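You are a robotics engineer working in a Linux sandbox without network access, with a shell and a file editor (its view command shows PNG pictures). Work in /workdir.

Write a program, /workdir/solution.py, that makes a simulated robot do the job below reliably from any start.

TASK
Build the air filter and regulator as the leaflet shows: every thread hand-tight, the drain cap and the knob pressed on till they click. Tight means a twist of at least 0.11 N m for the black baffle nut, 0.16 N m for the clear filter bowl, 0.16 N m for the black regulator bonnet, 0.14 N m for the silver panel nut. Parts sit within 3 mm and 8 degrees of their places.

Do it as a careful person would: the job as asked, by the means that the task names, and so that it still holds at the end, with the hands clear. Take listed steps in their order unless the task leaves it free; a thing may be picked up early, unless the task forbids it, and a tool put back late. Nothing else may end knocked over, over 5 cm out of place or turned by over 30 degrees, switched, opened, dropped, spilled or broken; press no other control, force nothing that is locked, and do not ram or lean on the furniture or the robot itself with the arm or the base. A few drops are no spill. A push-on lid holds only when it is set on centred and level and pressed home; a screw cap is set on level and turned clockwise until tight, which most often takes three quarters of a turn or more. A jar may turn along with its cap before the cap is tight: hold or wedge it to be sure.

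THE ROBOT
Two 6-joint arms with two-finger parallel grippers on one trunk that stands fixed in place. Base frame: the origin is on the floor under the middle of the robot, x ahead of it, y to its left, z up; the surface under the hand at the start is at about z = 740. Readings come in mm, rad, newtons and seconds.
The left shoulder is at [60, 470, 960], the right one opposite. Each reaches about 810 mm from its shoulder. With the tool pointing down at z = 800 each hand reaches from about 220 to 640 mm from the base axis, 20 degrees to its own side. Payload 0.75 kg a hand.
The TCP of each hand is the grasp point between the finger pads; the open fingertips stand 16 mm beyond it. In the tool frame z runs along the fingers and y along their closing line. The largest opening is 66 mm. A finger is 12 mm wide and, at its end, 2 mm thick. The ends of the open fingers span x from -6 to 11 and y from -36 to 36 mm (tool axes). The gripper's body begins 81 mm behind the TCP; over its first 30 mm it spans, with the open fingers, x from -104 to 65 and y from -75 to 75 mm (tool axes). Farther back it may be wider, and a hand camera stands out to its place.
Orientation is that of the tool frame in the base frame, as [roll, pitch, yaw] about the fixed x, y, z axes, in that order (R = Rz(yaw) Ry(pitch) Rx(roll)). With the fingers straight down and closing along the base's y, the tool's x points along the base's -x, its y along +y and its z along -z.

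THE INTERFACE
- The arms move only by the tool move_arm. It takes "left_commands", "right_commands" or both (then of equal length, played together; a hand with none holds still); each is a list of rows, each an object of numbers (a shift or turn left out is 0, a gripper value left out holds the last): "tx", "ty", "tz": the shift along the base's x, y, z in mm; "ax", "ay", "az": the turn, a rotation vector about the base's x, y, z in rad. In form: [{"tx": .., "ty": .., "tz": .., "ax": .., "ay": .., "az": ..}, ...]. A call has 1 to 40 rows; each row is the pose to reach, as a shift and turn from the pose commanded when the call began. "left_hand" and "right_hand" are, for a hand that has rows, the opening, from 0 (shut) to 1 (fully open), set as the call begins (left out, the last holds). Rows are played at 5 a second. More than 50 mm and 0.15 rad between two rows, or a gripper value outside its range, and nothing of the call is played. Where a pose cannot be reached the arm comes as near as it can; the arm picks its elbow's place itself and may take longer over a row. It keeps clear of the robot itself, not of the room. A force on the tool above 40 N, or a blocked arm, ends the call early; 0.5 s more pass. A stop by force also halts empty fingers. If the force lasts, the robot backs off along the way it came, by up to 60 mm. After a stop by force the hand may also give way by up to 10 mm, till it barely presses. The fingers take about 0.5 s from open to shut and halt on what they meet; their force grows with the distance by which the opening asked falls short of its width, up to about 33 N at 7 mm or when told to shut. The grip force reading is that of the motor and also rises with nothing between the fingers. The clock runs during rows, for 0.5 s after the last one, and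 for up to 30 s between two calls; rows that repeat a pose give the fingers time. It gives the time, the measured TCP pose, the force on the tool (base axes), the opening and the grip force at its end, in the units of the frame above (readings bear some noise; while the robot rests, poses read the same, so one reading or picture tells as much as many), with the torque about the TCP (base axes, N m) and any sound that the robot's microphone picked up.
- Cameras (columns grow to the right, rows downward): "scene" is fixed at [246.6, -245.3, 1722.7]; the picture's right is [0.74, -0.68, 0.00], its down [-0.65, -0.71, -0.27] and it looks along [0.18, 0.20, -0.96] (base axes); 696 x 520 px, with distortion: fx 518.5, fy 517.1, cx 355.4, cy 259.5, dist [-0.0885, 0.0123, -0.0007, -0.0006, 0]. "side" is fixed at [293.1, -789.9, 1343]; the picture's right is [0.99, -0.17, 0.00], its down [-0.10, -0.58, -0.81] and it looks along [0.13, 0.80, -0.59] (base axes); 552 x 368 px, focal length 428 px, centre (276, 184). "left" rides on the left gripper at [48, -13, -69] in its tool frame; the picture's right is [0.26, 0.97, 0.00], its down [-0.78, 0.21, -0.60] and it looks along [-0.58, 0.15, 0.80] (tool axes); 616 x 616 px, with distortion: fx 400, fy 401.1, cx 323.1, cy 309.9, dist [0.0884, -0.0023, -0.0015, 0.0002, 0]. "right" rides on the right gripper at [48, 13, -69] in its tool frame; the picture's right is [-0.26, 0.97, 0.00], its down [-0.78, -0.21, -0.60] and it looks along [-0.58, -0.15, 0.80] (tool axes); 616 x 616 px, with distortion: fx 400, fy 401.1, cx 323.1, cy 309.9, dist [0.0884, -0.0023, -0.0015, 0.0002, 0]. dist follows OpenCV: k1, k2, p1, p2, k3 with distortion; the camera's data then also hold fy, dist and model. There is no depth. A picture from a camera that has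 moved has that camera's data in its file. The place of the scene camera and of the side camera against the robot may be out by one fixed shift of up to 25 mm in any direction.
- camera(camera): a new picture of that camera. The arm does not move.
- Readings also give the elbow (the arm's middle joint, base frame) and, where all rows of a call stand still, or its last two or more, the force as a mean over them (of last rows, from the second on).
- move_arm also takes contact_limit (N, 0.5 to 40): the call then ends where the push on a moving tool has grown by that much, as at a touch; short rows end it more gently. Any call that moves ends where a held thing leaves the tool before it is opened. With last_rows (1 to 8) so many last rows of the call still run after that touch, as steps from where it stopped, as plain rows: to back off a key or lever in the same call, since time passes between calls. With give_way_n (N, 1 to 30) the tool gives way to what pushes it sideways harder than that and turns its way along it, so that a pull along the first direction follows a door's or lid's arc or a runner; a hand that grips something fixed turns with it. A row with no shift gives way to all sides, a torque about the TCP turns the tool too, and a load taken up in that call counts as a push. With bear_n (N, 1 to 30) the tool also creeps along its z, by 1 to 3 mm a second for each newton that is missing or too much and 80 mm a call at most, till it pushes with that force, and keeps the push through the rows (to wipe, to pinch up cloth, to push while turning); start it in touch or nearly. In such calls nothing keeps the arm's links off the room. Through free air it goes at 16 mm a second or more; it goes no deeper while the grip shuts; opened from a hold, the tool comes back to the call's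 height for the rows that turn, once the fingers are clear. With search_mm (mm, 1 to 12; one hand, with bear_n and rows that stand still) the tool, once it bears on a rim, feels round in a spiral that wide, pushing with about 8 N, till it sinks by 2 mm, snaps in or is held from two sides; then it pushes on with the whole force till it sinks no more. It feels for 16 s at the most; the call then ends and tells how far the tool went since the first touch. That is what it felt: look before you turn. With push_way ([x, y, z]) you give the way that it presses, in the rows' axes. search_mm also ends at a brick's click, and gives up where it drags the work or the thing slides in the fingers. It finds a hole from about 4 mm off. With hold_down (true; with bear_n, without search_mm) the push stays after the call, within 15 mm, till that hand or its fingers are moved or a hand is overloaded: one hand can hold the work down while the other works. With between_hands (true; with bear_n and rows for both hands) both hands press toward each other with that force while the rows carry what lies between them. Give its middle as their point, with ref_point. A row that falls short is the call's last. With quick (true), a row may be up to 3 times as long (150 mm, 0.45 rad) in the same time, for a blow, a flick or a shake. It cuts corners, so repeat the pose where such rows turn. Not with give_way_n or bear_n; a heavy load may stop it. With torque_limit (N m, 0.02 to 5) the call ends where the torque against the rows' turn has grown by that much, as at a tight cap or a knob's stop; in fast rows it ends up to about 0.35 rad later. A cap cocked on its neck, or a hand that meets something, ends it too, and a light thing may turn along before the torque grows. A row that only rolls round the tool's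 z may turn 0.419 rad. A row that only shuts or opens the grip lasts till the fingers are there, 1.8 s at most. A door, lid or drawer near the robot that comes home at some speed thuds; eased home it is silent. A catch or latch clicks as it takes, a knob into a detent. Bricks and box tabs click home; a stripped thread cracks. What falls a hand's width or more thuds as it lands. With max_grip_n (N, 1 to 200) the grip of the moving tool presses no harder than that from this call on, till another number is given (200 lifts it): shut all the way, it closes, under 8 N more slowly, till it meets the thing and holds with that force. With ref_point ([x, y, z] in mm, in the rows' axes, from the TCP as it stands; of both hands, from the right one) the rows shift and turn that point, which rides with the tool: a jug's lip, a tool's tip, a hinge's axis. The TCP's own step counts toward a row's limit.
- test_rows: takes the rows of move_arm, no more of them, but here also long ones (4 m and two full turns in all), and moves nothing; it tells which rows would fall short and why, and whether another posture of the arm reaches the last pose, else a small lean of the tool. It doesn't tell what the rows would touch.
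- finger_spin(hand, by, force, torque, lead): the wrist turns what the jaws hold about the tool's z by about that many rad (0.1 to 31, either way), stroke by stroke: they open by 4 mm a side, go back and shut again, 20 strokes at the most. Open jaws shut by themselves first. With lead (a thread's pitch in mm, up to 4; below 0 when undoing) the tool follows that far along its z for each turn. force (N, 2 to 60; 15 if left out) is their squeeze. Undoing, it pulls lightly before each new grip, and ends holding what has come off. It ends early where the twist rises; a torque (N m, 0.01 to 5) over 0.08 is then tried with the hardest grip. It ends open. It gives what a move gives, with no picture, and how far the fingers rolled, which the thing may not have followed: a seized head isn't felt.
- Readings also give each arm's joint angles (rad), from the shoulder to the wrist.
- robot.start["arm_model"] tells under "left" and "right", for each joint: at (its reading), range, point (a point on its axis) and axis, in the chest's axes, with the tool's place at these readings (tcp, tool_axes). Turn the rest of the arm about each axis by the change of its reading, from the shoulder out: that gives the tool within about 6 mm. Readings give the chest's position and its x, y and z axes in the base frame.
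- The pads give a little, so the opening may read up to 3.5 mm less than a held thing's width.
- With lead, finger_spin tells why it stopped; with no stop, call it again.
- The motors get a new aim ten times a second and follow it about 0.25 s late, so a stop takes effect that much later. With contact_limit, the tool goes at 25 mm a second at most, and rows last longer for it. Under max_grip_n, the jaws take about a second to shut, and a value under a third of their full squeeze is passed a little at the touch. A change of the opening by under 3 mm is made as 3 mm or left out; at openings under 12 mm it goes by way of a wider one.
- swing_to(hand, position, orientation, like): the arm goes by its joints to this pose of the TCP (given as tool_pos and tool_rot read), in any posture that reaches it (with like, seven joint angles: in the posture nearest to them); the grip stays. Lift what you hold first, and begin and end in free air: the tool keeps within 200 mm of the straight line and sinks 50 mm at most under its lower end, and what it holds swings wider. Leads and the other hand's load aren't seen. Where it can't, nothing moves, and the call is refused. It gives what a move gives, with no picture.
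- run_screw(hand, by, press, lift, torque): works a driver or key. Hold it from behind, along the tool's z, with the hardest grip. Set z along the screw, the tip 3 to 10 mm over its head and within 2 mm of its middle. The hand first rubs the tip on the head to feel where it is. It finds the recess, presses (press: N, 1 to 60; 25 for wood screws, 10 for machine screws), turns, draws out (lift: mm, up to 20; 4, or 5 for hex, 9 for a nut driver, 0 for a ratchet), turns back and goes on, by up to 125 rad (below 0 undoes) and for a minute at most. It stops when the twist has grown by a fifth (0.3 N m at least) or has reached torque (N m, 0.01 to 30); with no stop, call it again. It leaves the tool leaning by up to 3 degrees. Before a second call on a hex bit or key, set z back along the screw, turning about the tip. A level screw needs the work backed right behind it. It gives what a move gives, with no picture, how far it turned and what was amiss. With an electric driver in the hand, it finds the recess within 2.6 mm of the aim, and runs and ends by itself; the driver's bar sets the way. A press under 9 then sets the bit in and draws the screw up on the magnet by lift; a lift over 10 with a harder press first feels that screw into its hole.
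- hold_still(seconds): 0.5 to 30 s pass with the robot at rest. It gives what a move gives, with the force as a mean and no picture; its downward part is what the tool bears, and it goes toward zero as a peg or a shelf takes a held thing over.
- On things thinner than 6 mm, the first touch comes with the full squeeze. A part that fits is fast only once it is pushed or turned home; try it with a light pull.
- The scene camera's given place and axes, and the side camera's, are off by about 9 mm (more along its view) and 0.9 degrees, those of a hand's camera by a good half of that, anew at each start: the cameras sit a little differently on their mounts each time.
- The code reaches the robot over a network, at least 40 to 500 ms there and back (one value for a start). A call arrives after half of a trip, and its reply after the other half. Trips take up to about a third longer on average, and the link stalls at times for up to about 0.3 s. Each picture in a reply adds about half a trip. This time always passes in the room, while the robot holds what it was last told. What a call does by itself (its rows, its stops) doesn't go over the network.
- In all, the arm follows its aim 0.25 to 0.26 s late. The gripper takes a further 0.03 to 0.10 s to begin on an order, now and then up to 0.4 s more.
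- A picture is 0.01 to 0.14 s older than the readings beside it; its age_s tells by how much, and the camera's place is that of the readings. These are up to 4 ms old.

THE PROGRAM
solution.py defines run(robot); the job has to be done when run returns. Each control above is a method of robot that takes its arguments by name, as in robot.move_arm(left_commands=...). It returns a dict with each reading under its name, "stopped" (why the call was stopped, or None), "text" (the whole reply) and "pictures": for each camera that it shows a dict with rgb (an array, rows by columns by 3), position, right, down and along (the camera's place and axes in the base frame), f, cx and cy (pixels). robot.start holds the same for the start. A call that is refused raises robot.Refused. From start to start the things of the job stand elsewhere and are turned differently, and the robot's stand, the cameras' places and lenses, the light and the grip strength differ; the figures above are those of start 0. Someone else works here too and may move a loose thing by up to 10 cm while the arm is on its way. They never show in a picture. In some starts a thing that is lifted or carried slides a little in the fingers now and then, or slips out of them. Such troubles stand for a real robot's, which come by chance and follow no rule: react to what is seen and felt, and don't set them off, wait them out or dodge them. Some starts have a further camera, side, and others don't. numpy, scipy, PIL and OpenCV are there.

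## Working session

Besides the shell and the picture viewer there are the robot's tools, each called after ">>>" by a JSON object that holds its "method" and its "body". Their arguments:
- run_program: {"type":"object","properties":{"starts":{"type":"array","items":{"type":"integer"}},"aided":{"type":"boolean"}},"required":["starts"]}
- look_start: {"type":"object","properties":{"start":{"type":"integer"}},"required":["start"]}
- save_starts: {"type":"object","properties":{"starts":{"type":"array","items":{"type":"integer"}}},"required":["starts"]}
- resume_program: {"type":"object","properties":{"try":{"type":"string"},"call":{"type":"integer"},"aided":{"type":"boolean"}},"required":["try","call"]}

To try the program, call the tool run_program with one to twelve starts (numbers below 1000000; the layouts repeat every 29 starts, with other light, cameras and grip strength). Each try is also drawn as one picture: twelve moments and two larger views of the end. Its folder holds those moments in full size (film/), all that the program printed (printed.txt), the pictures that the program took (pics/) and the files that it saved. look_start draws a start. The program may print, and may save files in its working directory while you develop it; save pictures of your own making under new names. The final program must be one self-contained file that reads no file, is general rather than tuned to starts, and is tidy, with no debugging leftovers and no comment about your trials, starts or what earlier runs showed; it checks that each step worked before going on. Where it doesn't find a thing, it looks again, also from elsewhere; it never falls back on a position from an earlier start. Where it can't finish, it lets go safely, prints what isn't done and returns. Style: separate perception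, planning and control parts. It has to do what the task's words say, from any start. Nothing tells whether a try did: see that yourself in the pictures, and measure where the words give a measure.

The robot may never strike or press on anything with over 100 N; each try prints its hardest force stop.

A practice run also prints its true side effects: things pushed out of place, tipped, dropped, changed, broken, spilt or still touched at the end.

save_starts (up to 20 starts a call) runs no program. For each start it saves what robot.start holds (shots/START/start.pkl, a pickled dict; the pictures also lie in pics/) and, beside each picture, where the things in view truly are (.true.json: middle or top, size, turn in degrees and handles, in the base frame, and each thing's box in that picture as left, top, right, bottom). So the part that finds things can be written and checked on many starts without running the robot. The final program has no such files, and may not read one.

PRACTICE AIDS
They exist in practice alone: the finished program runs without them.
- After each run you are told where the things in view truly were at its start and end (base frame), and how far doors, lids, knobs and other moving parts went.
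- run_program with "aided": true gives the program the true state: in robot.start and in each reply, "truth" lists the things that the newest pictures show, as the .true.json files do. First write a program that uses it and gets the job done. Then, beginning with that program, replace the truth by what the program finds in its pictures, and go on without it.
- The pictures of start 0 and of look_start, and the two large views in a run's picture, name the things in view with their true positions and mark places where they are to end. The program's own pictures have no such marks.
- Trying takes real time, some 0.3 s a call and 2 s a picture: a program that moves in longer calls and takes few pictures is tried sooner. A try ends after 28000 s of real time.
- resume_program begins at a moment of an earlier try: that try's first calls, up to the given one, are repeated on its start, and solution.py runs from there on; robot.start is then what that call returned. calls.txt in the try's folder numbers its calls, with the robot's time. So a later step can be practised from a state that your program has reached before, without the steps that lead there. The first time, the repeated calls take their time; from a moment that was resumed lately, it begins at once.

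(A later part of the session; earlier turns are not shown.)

```bash
cd /workdir && cat src/45_finding.py
```

```text
# =====================================================================================
# Perception: finding the parts that lie about. What differs from the bare mat and table is
# matched with each part's silhouette in the ways it can rest, then with its edges and colour.
# Poses are in the mat's frame. Colours are logarithms of red, green and blue, less the mat's.
# =====================================================================================

WOOD = np.array([0.28, 0.02, -0.21], np.float32)
GROUND = np.array([column for shape in [WORK_AREA, MAT, BODY_SHAPES[0], STANDS[0]]
                   for column in shape.columns(np.eye(4))])
LEANS = np.radians([18, 29, 40])


def paint(canvas, picture, shapes, pose, origin=(0, 0)):
    """Adds the silhouette of shapes that have this pose before the camera."""
    for lump in (lump for shape in shapes for lump in shape.lumps):
        points = apply(pose, lump)
        points = points[points[:, 2] > 4]
        if len(points) > 2:
            pixels = np.clip(picture.project(points) - origin, -3000, 3000)
            cv2.fillConvexPoly(canvas, cv2.convexHull(np.rint(pixels * 8).astype(np.int32)), 1, shift=3)
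    return canvas


@lru_cache(maxsize=None)
def disc(radius):
    return cv2.getStructuringElement(cv2.MORPH_ELLIPSE, (2 * radius + 1,) * 2)


def grown(mask, pixels):
    return cv2.dilate(mask.astype(np.uint8), disc(pixels)) > 0


def within(block, points):
    return ((points > block.low) & (points < block.high))[..., :2].all(-1)


def likeness(kind, colours):
    """From 0 to 1, how well colours go with a part."""
    own = np.array(kind.colours)
    change = colours[..., None, :] - own
    hue = change.std(-1) / (0.07 + 0.25 * own.std(-1))
    return np.exp(-(hue ** 2 + (change.mean(-1) / (0.7 if kind.shiny else 0.4)) ** 2) / 2).max(-1)


@dataclass
class Rest:
    """A way in which a part may lie: how it is turned, on what, and how sure that makes its pose."""
    kind: Kind
    rotation: np.ndarray
    ground: float
    spread: tuple
    leaning: bool = False
    askew: bool = False

    @cached_property
    def level(self):
        """The height of the part's middle."""
        return self.ground - ((self.kind.shape.rings - UP * self.kind.height / 2) @ self.rotation[2]).min()

    def along(self, eye, ray):
        middle = eye + ray * (self.level - eye[2]) / min(ray[2], -0.05)
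        return frame(middle - self.rotation[:, 2] * self.kind.height / 2, self.rotation)

    def odds(self, pose):
        """Near 1 for a pose that is usual, not sunk into the ground, and borne by it."""
        points = apply(pose, self.kind.shape.rings.reshape(-1, 3))
        outside = np.maximum(beside(GROUND, points), points[:, 2:] - GROUND[:, 6])
        if self.askew:
            return 0.55 * np.exp(-(max(-outside.min() - 1.5, 0) / 5) ** 2)
        if self.leaning:
            unborne = outside[:, 1].min() - 1
        else:
            unborne = beside(GROUND[GROUND[:, 6] == self.ground], apply(pose, UP * self.kind.height / 2)).min()
        return (1.0 if self.rotation[2, 2] > 0.7 else 0.8) * np.exp(-(max(-outside.min() - 1.5, unborne, 0) / 5) ** 2)


def rotations_at(tilt, step):
    """Rotations with this tilt whose axes are about a step apart."""
    return about_z(np.linspace(0, 2 * np.pi, int(2 * np.pi * np.sin(tilt) / step) + 1, False)) @ about_y(tilt)


def all_tilts(kind):
    return np.radians(np.arange(0, 91 if kind.reversible else 181, 18))


def rests_near(kind, point, tilts):
    """The ways in which a part may rest about here at these tilts, or with None propped up
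    anyhow, in lists of those that differ only a little."""
    around = point + about_z(np.arange(8) * np.pi / 4)[:, :, 0] * (10 + 0.3 * kind.height)
    grounds = np.where(beside(GROUND, np.vstack([around, point])) <= 0, GROUND[:, 6], -np.inf).max(1)
    grounds = np.unique(grounds[np.isfinite(grounds)])
    if tilts is None:
        for ground, tilt in product(grounds, all_tilts(kind)):
            yield [Rest(kind, rotation, ground, (3, 3, 2, 0.15, 0.15, 0.15), askew=True)
                   for rotation in rotations_at(tilt, 0.4)]
        return
    count = 24 if kind.height > 50 else 12
    for ground, tilt in product(grounds, tilts):
        if np.sin(tilt) < 0.01:
            yield [Rest(kind, about_y(tilt), ground, (3, 3, 0.6, 0.006, 0.006, 0))]
        else:
            yield [Rest(kind, about_z(heading) @ about_y(tilt), ground, (3, 3, 0.8, 0.04, 0.04, 0.17))
                   for heading in np.arange(count // 2 if kind.reversible else count) * 2 * np.pi / count]
    outward = (point - np.clip(point, MAT.low + kind.radius, MAT.high - kind.radius))[:2]
    if min(tilts, default=1) < 0.01 and max(kind.radius - 10, 0) < np.linalg.norm(outward) < 2 * kind.radius + 10:
        yield [Rest(kind, about_z(np.arctan2(*outward[::-1])) @ about_y(lean), WORK_AREA.high[2],
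                    (3, 3, 1.5, 0.12, 0.12, 0), leaning=True) for lean in LEANS]


@dataclass
class Find:
    rest: Rest
    pose: np.ndarray
    merit: float
    close: bool = False

    @property
    def middle(self):
        return apply(self.pose, UP * self.rest.kind.height / 2)

    def overlaps(self, other):
        mine, theirs = (np.array(find.rest.kind.shape.columns(find.pose)) for find in (self, other))
        return beside(mine, theirs).min() < 0 or beside(theirs, mine).min() < 0


class Clutter:
    """What a hand's picture shows besides the mat, the table and all that is known."""

    def __init__(self, scene, hand, picture):
        self.picture, camera = picture, scene.hands[hand].camera
        self.mat = scene.mat.seen_from(camera)
        self.blockers = scene.blockers(hand, None)
        size = picture.rgb.shape[:2]
        self.eye = inverse(self.mat)[:3, 3]
        self.rays = picture.rays(np.indices(size)[::-1].reshape(2, -1).T).reshape(*size, 3) @ self.mat[:3, :3]
        on_mat, on_table = (self.eye + self.rays * (self.eye[2] - top) / np.maximum(-self.rays[..., 2:], 1e-3)
                            for top in (MAT.high[2], WORK_AREA.high[2]))
        mat = within(MAT, on_mat)
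        wood = within(WORK_AREA, on_table) & ~mat & ~within(MAT, on_table)
        self.scale = picture.focal[0] / (self.eye[2] - MAT.high[2])

        model = scene.hands[hand]
        self.hidden = paint(np.zeros(size, np.uint8), picture, model.tool.shapes, model.tool.seen_from(camera)) > 0
        known = paint(np.zeros(size, np.uint8), picture, LEAFLET + STANDS[1:], self.mat)
        for shape, pose in self.blockers:
            paint(known, picture, [] if shape is MAT_CORE else [shape], pose)
        self.open = ~grown(known, 3) & (mat | within(WORK_AREA, on_table))
        margin = int(1.5 + 1.5 * self.scale)
        mat, wood = ~grown(~mat, margin), ~grown(~wood, margin)

        light = self.light(mat & self.open, wood & self.open)
        self.colour, self.mat_colour = picture.colours - light, np.median(light, axis=(0, 1))
        hue = WOOD - WOOD.mean()
        woodiness = np.where(mat | wood, wood, np.clip(self.colour @ hue / (hue @ hue), 0, 1)).astype(np.float32)
        oddness = self.oddness(self.colour - woodiness[..., None] * WOOD, np.where(mat, 0.045, 0.11), 0.65)
        self.odd = np.where(self.open, np.clip(oddness - 0.5, 0, 1), 0.5).astype(np.float32)

    @staticmethod
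    def oddness(change, tint, shade):
        """Over 1 where a change of colour is more than shade or grain can make."""
        brighter = change.mean(-1)
        hue = np.linalg.norm(change - brighter[..., None], axis=-1)
        return np.hypot(hue / (tint + 0.12 * np.abs(brighter)), brighter / np.where(brighter > 0, 0.27, shade))

    def light(self, mat, wood):
        """The colour that the mat would have at each pixel."""
        bare = (self.picture.colours - wood[..., None] * WOOD)[::4, ::4]
        ground = (mat | wood)[::4, ::4]
        light = np.median(bare[ground], axis=0) if ground.any() else np.zeros(3)
        for tint, span in ((0.16, 60), (0.1, 30), (0.07, 16)):
            weight = (ground & (self.oddness(bare - light, tint, 0.3) < 1.0)).astype(np.float32)
            blur = partial(cv2.GaussianBlur, ksize=(0, 0), sigmaX=span * self.scale / 4)
            light = (blur(bare * weight[..., None]) + 0.02 * light) / (blur(weight) + 0.02)[..., None]
        return cv2.resize(light.astype(np.float32), mat.shape[::-1])

    def shows(self, points, radius):
        """Whether each of these places is in clear and near view, with so much room round it."""
        points = apply(self.mat, points)
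        pixels = np.rint(self.picture.project(points)).astype(int)
        inside = self.picture.contains(pixels) & (points[:, 2] > 0) & (np.linalg.norm(points, axis=1) < 430)
        room = cv2.distanceTransform(np.pad(~self.hidden, 1).astype(np.uint8), cv2.DIST_L2, 3)
        pixels[~inside] = 0
        return inside & (room[pixels[:, 1], pixels[:, 0]] * points[:, 2] > radius * self.picture.focal[0])

    def patches(self):
        """The pixels (columns and rows) of each odd patch that is large enough for a part."""
        odd = cv2.medianBlur(self.odd, 5) > 0.5
        count, labels = cv2.connectedComponents(grown(odd, 2).astype(np.uint8))
        pixels, labels = np.argwhere(odd)[:, ::-1], labels[odd]
        patches = (pixels[labels == label] for label in range(1, count))
        return [patch for patch in patches if len(patch) > 25 * self.scale ** 2]

    def silhouette(self, kind, pose):
        """A part's silhouette with a border, and the pixel at which the middle of that is."""
        seen = self.mat @ pose
        middle = apply(seen, UP * kind.height / 2)
        pixel = np.rint(self.picture.project(middle)).astype(int)
        half = int(min(np.abs(self.picture.project(apply(seen, kind.shape.rings)) - pixel).max() * 1.1, 330)) + 4
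        canvas = np.zeros((2 * half + 1,) * 2, np.uint8)
        return paint(canvas, self.picture, [kind.shape], seen, pixel - half), pixel

    @staticmethod
    def around(image, low, high, fill):
        """The part of an image from one pixel to another, filled out where it has none."""
        size = np.array(image.shape[1::-1])
        first, last = np.clip(low, 0, size), np.clip(high + 1, 0, size)
        part = np.full((*(high + 1 - low)[::-1], *image.shape[2:]), fill, image.dtype)
        if (last > first).all():
            (a, b), (c, d) = first - low, last - low
            part[b:d, a:c] = image[first[1]:last[1], first[0]:last[0]]
        return part

    @staticmethod
    def rims(inside, fineness=30):
        """A band within a silhouette's edge, and one outside it."""
        width = max(3, len(inside) // fineness)
        return (inside - cv2.erode(inside, disc(width)),
                cv2.dilate(inside, disc(width + 1)) - cv2.dilate(inside, disc(1)))

    def match(self, rest, low, high):
        """Where between two pixels a part's rim best has odd pixels inside it and plain ones outside."""
        middle = (low + high) // 2
        inside, _ = self.silhouette(rest.kind, rest.along(self.eye, self.rays[middle[1], middle[0]]))
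        inner, outer = (band.astype(np.float32) / max(int(band.sum()), 1) for band in self.rims(inside, 16))
        half = len(inside) // 2
        merits = cv2.matchTemplate(self.around(self.odd, low - half, high + half, 0.5), inner - outer, cv2.TM_CCORR)
        row, column = np.unravel_index(merits.argmax(), merits.shape)
        return Find(rest, rest.along(self.eye, self.rays[low[1] + row, low[0] + column]), float(merits.max()))

    def looks_like(self, kind, pose):
        """How much the pixels in and round a part's silhouette speak for it."""
        inside, pixel = self.silhouette(kind, pose)
        odd, open_, colour = (self.around(image, pixel - len(inside) // 2, pixel + len(inside) // 2, 0)
                              for image in (self.odd, self.open, self.colour))
        inner, outer = (odd[(band > 0) & open_] for band in self.rims(inside))
        weights = cv2.erode(inside, disc(1)) * open_ * odd ** 2
        if min(len(inner), len(outer), weights.sum()) < 8:
            return 0.0
        shown = len(inner) / self.rims(inside)[0].sum()
        return float(np.sqrt(max(inner.mean() - outer.mean(), 0) * shown)
                     * likeness(kind, np.average(colour, (0, 1), weights)))

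    def confirmed(self, find):
        """The find with its pose fitted to the edges, and a merit that counts them too."""
        rest, axes = find.rest, np.kron(np.eye(2), self.mat[:3, :3])
        sighting = EdgeFit(self.picture, [rest.kind.shape], self.blockers).best(
            self.mat @ find.pose, axes @ np.diag(np.square(rest.spread)) @ axes.T)
        if sighting is None:
            return Find(rest, find.pose, 0.0)
        pose = inverse(self.mat) @ sighting.pose
        edges = max(sighting.merit / np.sqrt(rest.kind.crisp) - 0.35, 0) / 0.5 * (1 - np.exp(-sighting.samples / 30))
        return Find(rest, pose, self.looks_like(rest.kind, pose) * edges * rest.odds(pose))

    def finds_at(self, patch, kind, tilts, count=1):
        low, high = patch.min(0), patch.max(0)
        ray = self.rays[tuple((low + high)[::-1] // 2)]
        point = self.eye + ray * (min(kind.radius, kind.height / 2) - 8 - self.eye[2]) / min(ray[2], -0.05)
        radius = kind.radius * self.picture.focal[0] / np.linalg.norm(point - self.eye)
        if (likeness(kind, self.colour[patch[:, 1], patch[:, 0]]) > 0.2).sum() > 0.45 * radius ** 2:
            for rests in rests_near(kind, point, tilts):
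                for find in best_first(self.match(rest, low, high) for rest in rests)[:count]:
                    if find.merit > 0.12 and self.looks_like(kind, find.pose) * find.rest.odds(find.pose) > 0.16:
                        yield self.confirmed(find)

    def finds(self, kinds, closely=None):
        """All that may be one of these parts, or with closely all near that spot. Away from
        it, odd ways to lie are tried only where standing explains little."""
        finds, near, thorough = [], [], closely is not None
        for patch in self.patches():
            if thorough:
                spot = apply(self.mat, closely)
                apart = np.linalg.norm(patch - self.picture.project(spot), axis=1).min()
                if apart * spot[2] > 25 * self.picture.focal[0]:
                    continue
            standing = [find for kind in kinds for find in self.finds_at(patch, kind, kind.rests[:1])]
            best = max(standing, key=lambda find: find.merit, default=None)
            finds += standing
            if (thorough or best is None or best.merit < 0.5
                    or self.silhouette(best.rest.kind, best.pose)[0].sum() < 0.6 * len(patch)):
                finds += [find for kind in kinds
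                          for find in self.finds_at(patch, kind, kind.rests[1:], 3 if thorough else 1)]
            near.append(patch)
        if thorough and len(kinds) == 1 and not any(find.merit > 0.45 for find in finds):
            finds += [find for patch in near for find in self.finds_at(patch, kinds[0], None)]
        return finds


def best_first(finds):
    return sorted(finds, key=lambda find: -find.merit)


def borne_out(finds, clutter):
    """The best of some finds, each judged anew by what another view shows of it."""
    return [replace(find, merit=max(find.merit / 2, 1.4 * np.sqrt(find.merit * clutter.confirmed(find).merit)))
            for find in best_first(finds)[:8]]


def sorted_out(finds, least):
    """The best finds such that no part is found twice and no two in the same place."""
    chosen = []
    for find in best_first(finds):
        taken = any(find.rest.kind is other.rest.kind or find.overlaps(other) for other in chosen)
        if find.merit > least and not taken:
            chosen.append(find)
    return chosen


class Hunt:
    """Finds a part in any pose on or about the body, where two pictures agree on its edges and colour."""

    CELL = 36
    GRID = np.array(list(product(np.linspace(-CELL / 2, CELL / 2, 13), repeat=3)))

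    def __init__(self, scene, part, pictures):
        self.scene, self.part, self.kind, self.pictures = scene, part, part.kind, pictures
        self.bodies = {hand: scene.body.seen_from(scene.hands[hand].camera) for hand in pictures}
        self.alike = {hand: cv2.GaussianBlur(np.minimum(2 * likeness(
            self.kind, picture.colours - scene.hands[hand].mat_colour), 1), (0, 0), 1.5)
            for hand, picture in pictures.items()}

    def promise(self, hand, pose, shifts):
        """How much a picture speaks for a pose that is moved by each of these shifts."""
        picture, seen = self.pictures[hand], self.bodies[hand] @ pose
        fit = EdgeFit(picture, [self.kind.shape])
        outline = fit.outline(seen)
        if len(outline) < fit.FEWEST_SAMPLES:
            return np.zeros(len(shifts))
        pixels, normals, _ = fit.linearised(outline[::len(outline) // 70 + 1], seen)
        middle = apply(seen, UP * self.kind.height / 2)
        moves = (picture.project(middle + shifts @ self.bodies[hand][:3, :3].T) - picture.project(middle))[:, None]
        surface = (picture.project(apply(seen, self.kind.shape.surface[::7])) + moves).astype(np.float32)
        colour = cv2.remap(self.alike[hand], surface[..., 0], surface[..., 1], cv2.INTER_NEAREST).mean(1)
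        return picture.edge_likeness(pixels + moves, normals, 3).mean(1) * np.minimum(colour, 0.6)

    def leads(self, middle):
        """The best place in a cell for each way that the part may be turned."""
        for rotation in np.vstack([rotations_at(tilt, 0.33) for tilt in all_tilts(self.kind)]):
            pose = frame(middle - rotation[:, 2] * self.kind.height / 2, rotation)
            promise = np.prod([self.promise(hand, pose, self.GRID) for hand in self.pictures], 0)
            yield promise.max(), shifted(pose, self.GRID[promise.argmax()])

    def fitted(self, pose):
        """The pose fitted to each picture in turn, and how well the worst bears it out."""
        merits, doubt = {}, np.diag(np.repeat([2.5, 0.13], 3) ** 2)
        for hand, picture in 2 * list(self.pictures.items()):
            body, axes = self.bodies[hand], np.kron(np.eye(2), self.bodies[hand][:3, :3])
            self.part.lies(self.scene.body, pose, np.zeros(6))
            fit = EdgeFit(picture, [self.kind.shape], self.scene.blockers(hand, self.part), sample_gap=3)
            sighting = fit.best(body @ pose, axes @ doubt @ axes.T)
            if sighting is None:
                return 0.0, pose
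            pose = inverse(body) @ sighting.pose
            doubt = np.linalg.inv(np.linalg.inv(doubt) + 0.3 * axes.T @ sighting.information @ axes)
            merits[hand] = (sighting.merit / self.kind.crisp * (1 - np.exp(-sighting.samples / 20))
                            * min(2 * self.scene.colour_fits(hand, picture, self.part), 1))
        return min(merits.values()) * self.kind.can_have(pose), pose

    def best(self, cells):
        """The part's likeliest pose with its middle in one of these cells, in the body's frame, if any is likely."""
        leads = sorted((lead for cell in cells for lead in self.leads(cell)), key=lambda lead: -lead[0])
        poses = list(islice(filter(self.kind.can_have, (pose for _, pose in leads)), 6 + len(cells)))
        poses += [pose @ self.kind.reversal for pose in poses if pose[2, 2] < -0.7]
        merit, pose = max(map(self.fitted, poses), key=lambda fit: fit[0] + 0.08 * (fit[1][2, 2] > 0.7))
        return pose if merit > 0.45 else None

    @classmethod
    def cells_over(cls, kind):
        low = kind.seat + kind.height / 2 - 4
        return [kind.axis + UP * (height + cls.CELL / 2)
                for height in np.arange(low, kind.entry + kind.reach, cls.CELL)]

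    @classmethod
    def cells_on_body(cls, kind):
        """Those in which a part may rest on the plate or a block, or lean on them."""
        spots = cls.CELL * np.array(list(product(np.arange(-1.5, 2), np.arange(-2.5, 3), [0])))
        return [spot + UP * (top + max(kind.radius, 14)) for spot, gaps in zip(spots, beside(BLOCKS, spots))
                for top, near in ((BLOCKS[0, 6], gaps[1:3].min() > -8), (BLOCKS[1, 6], gaps[1:].min() < 12)) if near]
```

```bash
cd /workdir && cat lib.py && cat src/60_control.py src/65_search.py
```

```text
import glob as _g, json, pickle, glob, time, sys, os
for _f in sorted(_g.glob('/workdir/src/*.py')): exec(compile(open(_f).read(),_f,'exec'))
sys.path.insert(0,'/workdir')
from sheet import sheet
np.set_printoptions(suppress=True,linewidth=200,precision=2)
def truth(s):
    th={}
    for f in glob.glob(f'/workdir/shots/{s}/pics/*.true.json'):
        for t in json.load(open(f))['things']: th[t['name']]=t
    return th
def start(s): return pickle.load(open(f'/workdir/shots/{s}/start.pkl','rb'))
def draw(pic,uv,k=1,col=(0,255,255),box=None,gamma=0.7,im=None):
    if box is None: box=(0,0,pic.rgb.shape[1],pic.rgb.shape[0])
    if im is None:
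        a=np.pad(pic.rgb,((400,400),(400,400),(0,0)))[box[1]+400:box[3]+400,box[0]+400:box[2]+400,::-1]
        im=cv2.resize((255*(a/255.)**gamma).astype('u1'),None,fx=k,fy=k,interpolation=cv2.INTER_CUBIC)
    for u,v in np.asarray(uv).reshape(-1,2):
        if abs(u)<5000 and abs(v)<5000: cv2.circle(im,(int(round(((u-box[0]+.5)*k-.5)*16)),int(round(((v-box[1]+.5)*k-.5)*16))),10 if k<2 else 16,col,-1,cv2.LINE_AA,4)
    return im
def loadlog(run):
    f=(glob.glob(f'/workdir/runs/{run}/log.pkl')+glob.glob(f'/workdir/runs/{run}*/log.pkl'))[0]
    L=pickle.load(open(f,'rb'))
    files=sorted((x for x in glob.glob(os.path.dirname(f)+'/pics/*.png') if '/000_' not in x),key=lambda x:int(os.path.basename(x).split('_')[0]))
    for d in L: d.setdefault('n',0)
    for d,x in zip([d for d in L if d['f']=='camera'][::-1],files[::-1]): d['file']=x
    return L
def picof(d,cam=None):
    cam=cam or d['k']['camera']; p=dict(d['r']['pictures'][cam])
    p['rgb']=cv2.imread(d['file'])[...,::-1].copy(); return Picture(p)
def wire(pic,T,corners,im,k=1,col=(0,255,255)):
    c=np.asarray(corners,float)
    for i in range(len(c)):
        for j in range(i):
            if (np.abs(c[i]-c[j])>1e-6).sum()==1:
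                P=pic.project(apply(T,np.linspace(c[i],c[j],8)))
                cv2.polylines(im,[np.rint((P+.5)*k).astype(np.int32)],False,col,1,cv2.LINE_AA)
    return im
def box_corners(low, high): return np.array(list(product(*zip(low, high))), float)
def pointing(position, way):
    """The frame whose z points this way and whose y is level."""
    return frame(position, about_z(np.arctan2(way[1], way[0])) @ about_y(angle_between(way, UP)))
def truth_pose(t, kind):
    a, b = np.radians(t['yaw']), np.radians(t['tilt'])
    up = np.array([np.cos(a) * np.sin(b), np.sin(a) * np.sin(b), np.cos(b)])
    return pointing(np.array(t['centre']) - up * kind.height / 2, up)
def fitsheet(run,sel,k=1,half=None,cols=5,scale=1.,L=None,dots=True,acc=None,gamma=.7):
    """sel: call numbers (or filter); crops about the fitted parts"""
    L=L or loadlog(run); ims,lab=acc or ([],[]); last={}
    for d in L:
        if d['f']!='camera': continue
        last[d['k']['camera']]=d; d['own']=[]
        for f in d['fits']:
            h=hand_of(f); last[h]['own'].append(f)
    for d in L:
        if d['f']!='camera' or not (sel(d) if callable(sel) else d['n'] in sel): continue
        h=d['k']['camera']; pic=picof(d); F=[f for f in d['own'] if f['name'] not in('body','mat')]; box=None
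        if half and F: c=pic.project(F[-1]['pose'][:3,3] if not len(F[-1]['px']) else np.r_[0,0,1.]).astype(int) if not len(F[-1]['px']) else F[-1]['px'].mean(0).astype(int); box=(c[0]-half,c[1]-half,c[0]+half,c[1]+half)
        elif half: continue
        im=draw(pic,[],k,box=box,gamma=gamma)
        for f in d['own'] if dots else (): im=draw(pic,f['px'],k,(0,255,255) if f['name'] in('body','mat') else (0,0,255),box,im=im)
        ims.append(im); lab.append('%d%s '%(d['n'],h[0])+' '.join('%s %.2f/%.0f'%(f['name'].split()[-1][:4],f['support'] or 0,f['surprise'] or 0) for f in d['own'] if f['name']!='mat'))
    sheet(ims,'/workdir/v/a.png',cols,scale,lab)
def survey_views(s,run='012'):
    L=pickle.load(open('/workdir/runs/%s_start%d/log.pkl'%(run,s),'rb')); V=[]
    for d in L:
        if d['f']=='camera' and d['k']['camera']!='scene' and d.get('fits'):
            h=d['k']['camera']; p=dict(d['r']['pictures'][h]); p['rgb']=cv2.imdecode(p['rgb'],-1); f=d['fits'][0]
            cam=f['body']@inverse(f['pose']); fix=cam@inverse(f['camera'])
            V.append(dict(n=d['n'],hand=h,pic=Picture(p),camera=cam,body=f['body'],support=f['support'],tools={k:((fix if k==h else np.eye(4))@t,o) for k,(t,o) in f['tools'].items()}))
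    return V
class _L:
    def __init__(s,**k): vars(s).update(k)
def view_scene(v,s=None):
    sc=Scene(start(0)); sc.mat.put(None,v.get('mat',v['body']),0); sc.body.put(sc.mat,inverse(sc.mat.pose)@v['body'],0)
    for h,m in sc.hands.items():
        t,o=v['tools'][h]; m.tool.put(None,t,0); m.tool.shapes=finger_shapes(round(o,1))
        if h==v['hand']: m.camera.put(None,v['camera'],0)
    return sc
def scene_of(d,unknown=()):
    """the scene as believed at a camera call (after its body fit)"""
    f=d['fits'][0]; h=d['k']['camera']
    ok=f['name']=='body' and f['support'] and f['support']>.6
    cam=f['body']@inverse(f['pose']) if ok else f['camera']; fix=cam@inverse(f['camera'])
    sc=view_scene(dict(hand=h,camera=cam,body=f['body'],mat=f.get('mat',f['body']),tools={k:((fix if k==h else np.eye(4))@t,o) for k,(t,o) in f['tools'].items()}))
    for i,(p,T) in enumerate(zip(sc.parts,f['parts'])):
        if T is not None and i not in unknown: p.lies(sc.body,inverse(f['body'])@T.astype(float),np.ones(6)*.01)
    return sc
def joint_log(L):
    """per move: n, hand, aims [rows+1,6], angles before, after, call"""
    out=[]; cmd={}; prev={}
    for d in L:
        r,k=d['r'],d['k']
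        if d['f']=='swing_to': cmd[k['hand']]=frame(k['position'],Rotation.from_euler('xyz',k['orientation']).as_matrix())
        if d['f']=='move_arm':
            for h in HANDS:
                if h+'_commands' not in k or h not in cmd: continue
                if r['stopped'] or 'out of reach' in r['text']: del cmd[h]; continue
                R=np.array([list(x.values()) for x in k[h+'_commands']]); A=joints_for(h,np.array([cmd[h]]+[nudged(cmd[h],x) for x in R])); cmd[h]=nudged(cmd[h],R[-1])
                out.append((d['n'],h,A,prev.get(h),joints_for(h,read_pose(r,h)),d))
        if 'left_tool_pos' in r: prev={h:joints_for(h,read_pose(r,h)) for h in HANDS}
    return out
def hand_of(f): return f.get('hand') or min(HANDS,key=lambda h:np.linalg.norm(apply(f['tools'][h][0],[48,0,-69])-f['camera'][:3,3]))
def mat_colours(L):
    M={}
    for d in L[:14]:
        if d['f']=='camera' and d['k']['camera']!='scene' and d['k']['camera'] not in M: M[d['k']['camera']]=Clutter(scene_of(d),d['k']['camera'],picof(d)).mat_colour
    return M
def pair_scene(L,n,M):
    """scene and pictures of the two camera calls ending at n"""
    D={d['n']:d for d in L}; F=D[n]['fits']; f=F[-1]
    sc=view_scene(dict(hand=None,body=f['body'],mat=f.get('mat',f['body']),tools=f['tools']))
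    for g in F:
        sc.hands[hand_of(g)].camera.put(None,g['camera'] if g['name']!='body' else g['body']@inverse(g['pose']),0)
    for p,T in zip(sc.parts,f['parts']):
        if T is not None: p.lies(sc.body,inverse(f['body'])@T.astype(float),np.ones(6)*.01)
    for h in HANDS: sc.hands[h].mat_colour=M[h]
    return sc,{D[k]['k']['camera']:picof(D[k]) for k in (n-1,n)}


# =====================================================================================
# Control: the arms
# =====================================================================================

def usual_lags(angles):
    """How far each joint rests from its aim after falling, and after rising."""
    out = (UPPER_ARM * np.sin(angles[1] + ELBOW_BEND) + FOREARM * np.sin(angles[1] + angles[2])) / 1000
    return np.array([[3, 8 + 73 * out, 13.5, 3, 3.5, 3.2], [-2.4, -9 + 28 * out, 0, -3, -2.5, -3]]) / 1000


class Arm:
    """Moves a hand to true poses. Each joint trails its aim by a lag that depends on the way
    it last moved, so the aim is led by that much, and the lags are learnt as it goes."""

    def __init__(self, crew, hand):
        self.crew, self.robot, self.scene = crew, crew.robot, crew.scene
        self.hand, self.model = hand, crew.scene.hands[hand]
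        self.learnt = np.zeros((2, 6))
        self.aim, self.reply, self.adrift, self.clicked = None, self.robot.start, True, False
        self.held = self.grasp = None

    @property
    def pose(self):
        return self.model.tool.pose

    @property
    def parked(self):
        return np.linalg.norm(self.pose[:3, 3] - parking(self.hand)[:3, 3]) < 40

    @property
    def slack_aim(self):
        """The aim that urges the joints neither way from where they are."""
        return self.model.angles - (usual_lags(self.model.angles) + self.learnt).mean(0)

    def take(self, reply):
        self.reply = reply
        self.clicked |= any(sound in reply["text"] for sound in ("heard: snap", "heard: click"))
        self.scene.follow(reply)

    def look(self):
        return Picture(self.robot.camera(camera=self.hand)["pictures"][self.hand])

    def swing(self, angles):
        """Goes through free air to these angles, after which the aim is known exactly."""
        tool = tool_at(self.hand, angles)
        place = {"position": tool[:3, 3].round(1).tolist(),
                 "orientation": Rotation.from_matrix(tool[:3, :3]).as_euler("xyz").round(3).tolist()}
        self.take(self.robot.swing_to(hand=self.hand, like=np.insert(angles, 2, 0).tolist(), **place))
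        rotation = Rotation.from_euler("xyz", place["orientation"]).as_matrix()
        self.aim, self.adrift = joints_for(self.hand, frame(place["position"], rotation)), False

    def paced(self, aims, pace):
        """The aims with more in between, so that no row is too long."""
        rows, last = [], self.aim
        for aim in aims:
            for count in range(1, 200):
                between = np.linspace(last, aim, count + 1)
                tools = tool_at(self.hand, between)
                steps = np.array([difference(*pair) for pair in zip(tools[1:], tools)])
                if (np.linalg.norm(steps.reshape(-1, 2, 3), axis=2) < [pace, 0.14]).all():
                    break
            rows.extend(between[1:])
            last = aim
        return rows

    def play(self, aims, pace=45, **options):
        aims = self.paced(aims, pace)
        while aims:
            origin = tool_at(self.hand, self.aim)
            steps = (difference(tool_at(self.hand, aim), origin) for aim in aims[:40])
            rows = [dict(zip(("tx", "ty", "tz", "ax", "ay", "az"), step.tolist()))
                    for step in takewhile(lambda step: np.linalg.norm(step[3:]) < 2.8, steps)]
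            self.take(self.robot.move_arm(**{self.hand + "_commands": rows}, **options))
            self.aim, aims = aims[len(rows) - 1], aims[len(rows):]
            if any(words in self.reply["text"] for words in ("commanded pose is now", "out of reach")):
                for arm in self.crew.arms.values():
                    arm.aim, arm.adrift = arm.slack_aim, True
                raise Setback(self.reply["stopped"] or "the arm fell short")

    def follow(self, path, rest=2, pace=45, learn=0.3, **options):
        """Leads the joints along a path of angles. Nothing should be learnt from one that ends in touch."""
        last, joints = self.model.angles, np.arange(6)
        lag, rising, asked, aims = last - self.aim, np.zeros(6, int), np.zeros(6, bool), []
        for angles in path:
            moving = np.abs(angles - last) > 3e-4
            rising, asked = np.where(moving, angles > last, rising), asked | moving
            wanted = np.where(asked, (usual_lags(angles) + self.learnt)[rising, joints], lag)
            if np.abs(wanted - lag).max() > 0.012:
                aims.append(last - lag - 0.8 * (wanted - lag))
            lag, last = wanted, np.where(moving, angles, last)
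            aims.append(last - lag)
        self.play(aims + aims[-1:] * rest, pace, **options)
        if not self.adrift:
            self.learnt[rising, joints] += learn * asked * np.clip(self.model.angles - last, -0.01, 0.01)

    def slide(self, goal, stride=20.0, **how):
        """Moves the tool in a straight line."""
        start = self.pose
        step = difference(goal, start)
        count = int(max(np.linalg.norm(step[:3]) / stride, np.linalg.norm(step[3:]) / 0.12)) + 1
        line = np.array([nudged(start, step * share) for share in np.arange(1, count + 1) / count])
        self.follow(self.model.angles_for(line), **how)

    def reach(self, goal, aside=0.9, higher=1.0):
        """Slides through free air until the tool is very near the goal, asking less as the tries go on."""
        for slack in (1, 1, 1, 1.3, 1.7, 2, 2.5):
            miss = difference(self.pose, goal) / slack
            if np.hypot(*miss[:2]) < aside and abs(miss[2]) < higher and np.linalg.norm(miss[3:]) < 0.025:
                break
            self.slide(goal, stride=8)
            self.trace(difference(self.pose, goal))

    def push(self, force, point, over):
        """Adds a downward force at a point of the tool, by straining each joint as much as that
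        takes, and steers the point back over a place."""
        jacobian = tool_jacobian(self.hand, self.model.angles)
        wrench = -force / 1000 * np.r_[UP, np.cross(self.pose[:3, :3] @ point, UP)]
        astray = np.r_[(apply(self.pose, point) - over)[:2], np.zeros(4)]
        self.play([self.aim + jacobian.T @ wrench / STIFFNESS - 0.5 * np.linalg.solve(jacobian, astray)] * 3, pace=4)

    def fly(self, goal, opening=None):
        """Goes over everything to a goal. The fingers are set on the way, where they are clear of all things."""
        height = cruise_height(self.scene, self.held)
        to_set = opening is not None and abs(opening - self.model.opening) >= 1
        if (self.adrift or to_set) and self.pose[2, 3] < height - 10:
            aloft = shifted(self.pose, UP * (height - self.pose[2, 3]))
            self.follow(flight(self.model, aloft, height), rest=0, learn=0)
        if self.adrift:
            self.swing(np.clip(self.model.angles, *JOINT_RANGE))
        if to_set:
            self.set_fingers(opening)
        self.follow(flight(self.model, goal, height))

    def park(self):
        if not self.parked:
            self.fly(parking(self.hand))

    @property
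    def loaded(self):
        """Whether the part that it took still keeps the fingers apart."""
        return self.model.opening > min(self.grasp.hold.width / 4, 3)

    def grips(self, hold):
        """Whether the shut fingers are about as far apart as this hold makes them."""
        return max(hold.width - hold.give, 0.8) < self.model.opening < hold.width + 4

    def set_fingers(self, opening, force=200):
        if abs(opening - self.model.opening) < 1 and self.held is None:
            return
        self.play([self.slack_aim] * (7 if force < 200 else 3),
                  **{self.hand + "_hand": float(opening / FULL_OPENING), "max_grip_n": force})


# =====================================================================================
# Control: looking for things
# =====================================================================================

class Crew:
    """Both arms, and the looking that they do."""

    SURE, LIKELY, POSSIBLE = 0.45, 0.22, 0.1
    LOW_VIEWS = [(220, 0.55, 0), (200, 0.35, 0.6), (215, 0.8, 0.2), (200, 0.45, -0.2)]  # distance, elevation, aside
    HIGH_VIEWS = [(290, 0.9, 0.1), (270, 1.1, 0.6), (290, 0.75, -0.2)]

    def __init__(self, robot):
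        self.robot, self.scene, self.sides = robot, Scene(robot.start), cycle((-0.9, 0.9, -0.5, 0.5, 1.2))
        self.arms = {hand: Arm(self, hand) for hand in HANDS}

    def other(self, arm):
        return self.arms[OTHER[arm.hand]]

    def make_way(self, arm):
        """Parks the other arm, and this one first if it is in that one's way."""
        other = self.other(arm)
        if not other.parked and not flight_is_clear(self.scene, other.hand, parking(other.hand)):
            arm.park()
        other.park()

    def pictures(self, arms):
        """New pictures by hand, from which it has been taken in where the body and the mat are."""
        pictures = {arm.hand: arm.look() for arm in arms}
        for hand, picture in pictures.items():
            self.scene.sight_body(hand, picture)
        self.scene.sight_in(pictures, self.scene.mat, 0.7)
        return pictures

    def look(self, arms, part):
        """Takes in where a part is, and says how many of these hands' cameras showed it as expected."""
        return self.scene.sight_in(self.pictures(arms), part, 0.47)

    def wake(self):
        """Finds how the cameras sit on the hands, where the body is, and how true the arms are."""
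        scene = self.scene
        for hand, arm in self.arms.items():
            mounted = scene.sight_fingers(hand, Picture(self.robot.start["pictures"][hand]))
            arm.swing(joints_for(hand, parking(hand)))
            if not mounted:
                scene.sight_fingers(hand, arm.look())
        if not any(scene.sight_body_from_afar(Picture(self.robot.camera(camera="scene")["pictures"]["scene"]))
                   for _ in range(3)):
            raise Setback("the body is nowhere to be seen")
        for hand, arm in self.arms.items():
            self.make_way(arm)
            for distance, elevation, aside in ((330, 1.0, 0), (250, 0.6, -0.8)):
                point = apply(scene.body.pose, 50 * UP)
                arm.fly(plan_view(scene, hand, point, distance, elevation, aside * SENSE[hand]))
                picture = self.pictures([arm])[hand]
            arm.model.mat_colour = Clutter(scene, hand, picture).mat_colour

    def view(self, spot, distance, elevation, aside=0.0):
        """What a camera sees of a spot in the mat's frame."""
        point = apply(self.scene.mat.pose, spot)
        arm = min(self.arms.values(), key=lambda arm: np.linalg.norm(point - SHOULDER[arm.hand]))
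        self.make_way(arm)
        arm.fly(plan_view(self.scene, arm.hand, point, distance, elevation, aside * SENSE[arm.hand]), FULL_OPENING)
        return Clutter(self.scene, arm.hand, self.pictures([arm])[arm.hand])

    def finds_near(self, spot, kinds):
        """Looks closely at a spot, and from a second side unless what lies there is plain."""
        first = self.view(spot, 175, 1.1)
        finds = first.finds(kinds, closely=spot)
        if 0.03 < max((find.merit for find in finds), default=0) < self.SURE:
            second = self.view(spot, 165, 0.8, next(self.sides))
            finds = borne_out(finds, second) + borne_out(second.finds(kinds, closely=spot), first)
        return [replace(find, close=np.linalg.norm((find.middle - spot)[:2]) < 45) for find in finds]

    def search(self, parts, least=POSSIBLE):
        """Looks for parts on the mat and table, first where they were, until each has shown well
        or no place is left. Says whether all were found."""
        scene, kinds = self.scene, [part.kind for part in parts]
        last = [apply(inverse(scene.mat.pose), part.middle) * [1, 1, 0] for part in parts if part.known]
        for part in parts:
            part.known = False
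        spots, finds, leads = search_spots(), [], list(last)
        for _ in range(20 + len(parts)):
            chosen = sorted_out(finds, self.POSSIBLE)
            doubtful = [find.middle for find in chosen if not find.close and (find.merit < self.SURE or last)]
            all_likely = sum(find.merit > max(self.LIKELY, least) for find in chosen) == len(parts)
            if leads or doubtful and (all_likely or not len(spots)):
                spot = leads.pop() if leads else doubtful[-1]
                finds = [find for find in finds if np.linalg.norm((find.middle - spot)[:2]) > 25]
                finds += self.finds_near(spot, kinds)
            elif len(spots) and not all_likely:
                spot = next_spot(spots, last)
                clutter = self.view(spot, 320, 1.35)
                finds += clutter.finds(kinds)
                spots = spots[~clutter.shows(spots, 20) & (np.linalg.norm(spots - spot, axis=1) > 50)]
            else:
                break
        for find in sorted_out(finds, least):
            parts[kinds.index(find.rest.kind)].lies(scene.mat, find.pose, find.rest.spread)
        self.trace("found", self.found(parts, finds))
        return all(part.known for part in parts)

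    def surround(self, point, distance, elevation, aside):
        """Pictures of a point from both sides."""
        self.make_way(self.arms[HANDS[0]])
        for hand, arm in self.arms.items():
            arm.fly(plan_view(self.scene, hand, point, distance, elevation, aside * SENSE[hand]), FULL_OPENING)
        return self.pictures(self.arms.values())

    def examine(self, part, whole_body=False):
        """Looks for a part on and about its seat, or anywhere on the body, and says whether it showed.
        Any pose but the usual one has to be borne out by further pictures."""
        scene, lead = self.scene, None
        cells = Hunt.cells_on_body(part.kind) if whole_body else Hunt.cells_over(part.kind)
        point = apply(scene.body.pose, np.mean(cells, 0) if whole_body else cells[0] - 14 * UP)
        scene.suppose_seated(part)
        for view in self.HIGH_VIEWS if whole_body else self.LOW_VIEWS:
            pictures = self.surround(point, *view)
            shown = scene.confirms(pictures, part)
            if not shown and lead is not None:
                part.lies(scene.body, lead, np.repeat([1.5, 0.08], 3))
                shown = scene.confirms(pictures, part)
            self.trace("examined", part.kind.name, shown, self.off(part), self.tz(part.kind))
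            if shown:
                return True
            lead = Hunt(scene, part, pictures).best(cells)
            scene.suppose_seated(part)
        part.known = False
        return False
```

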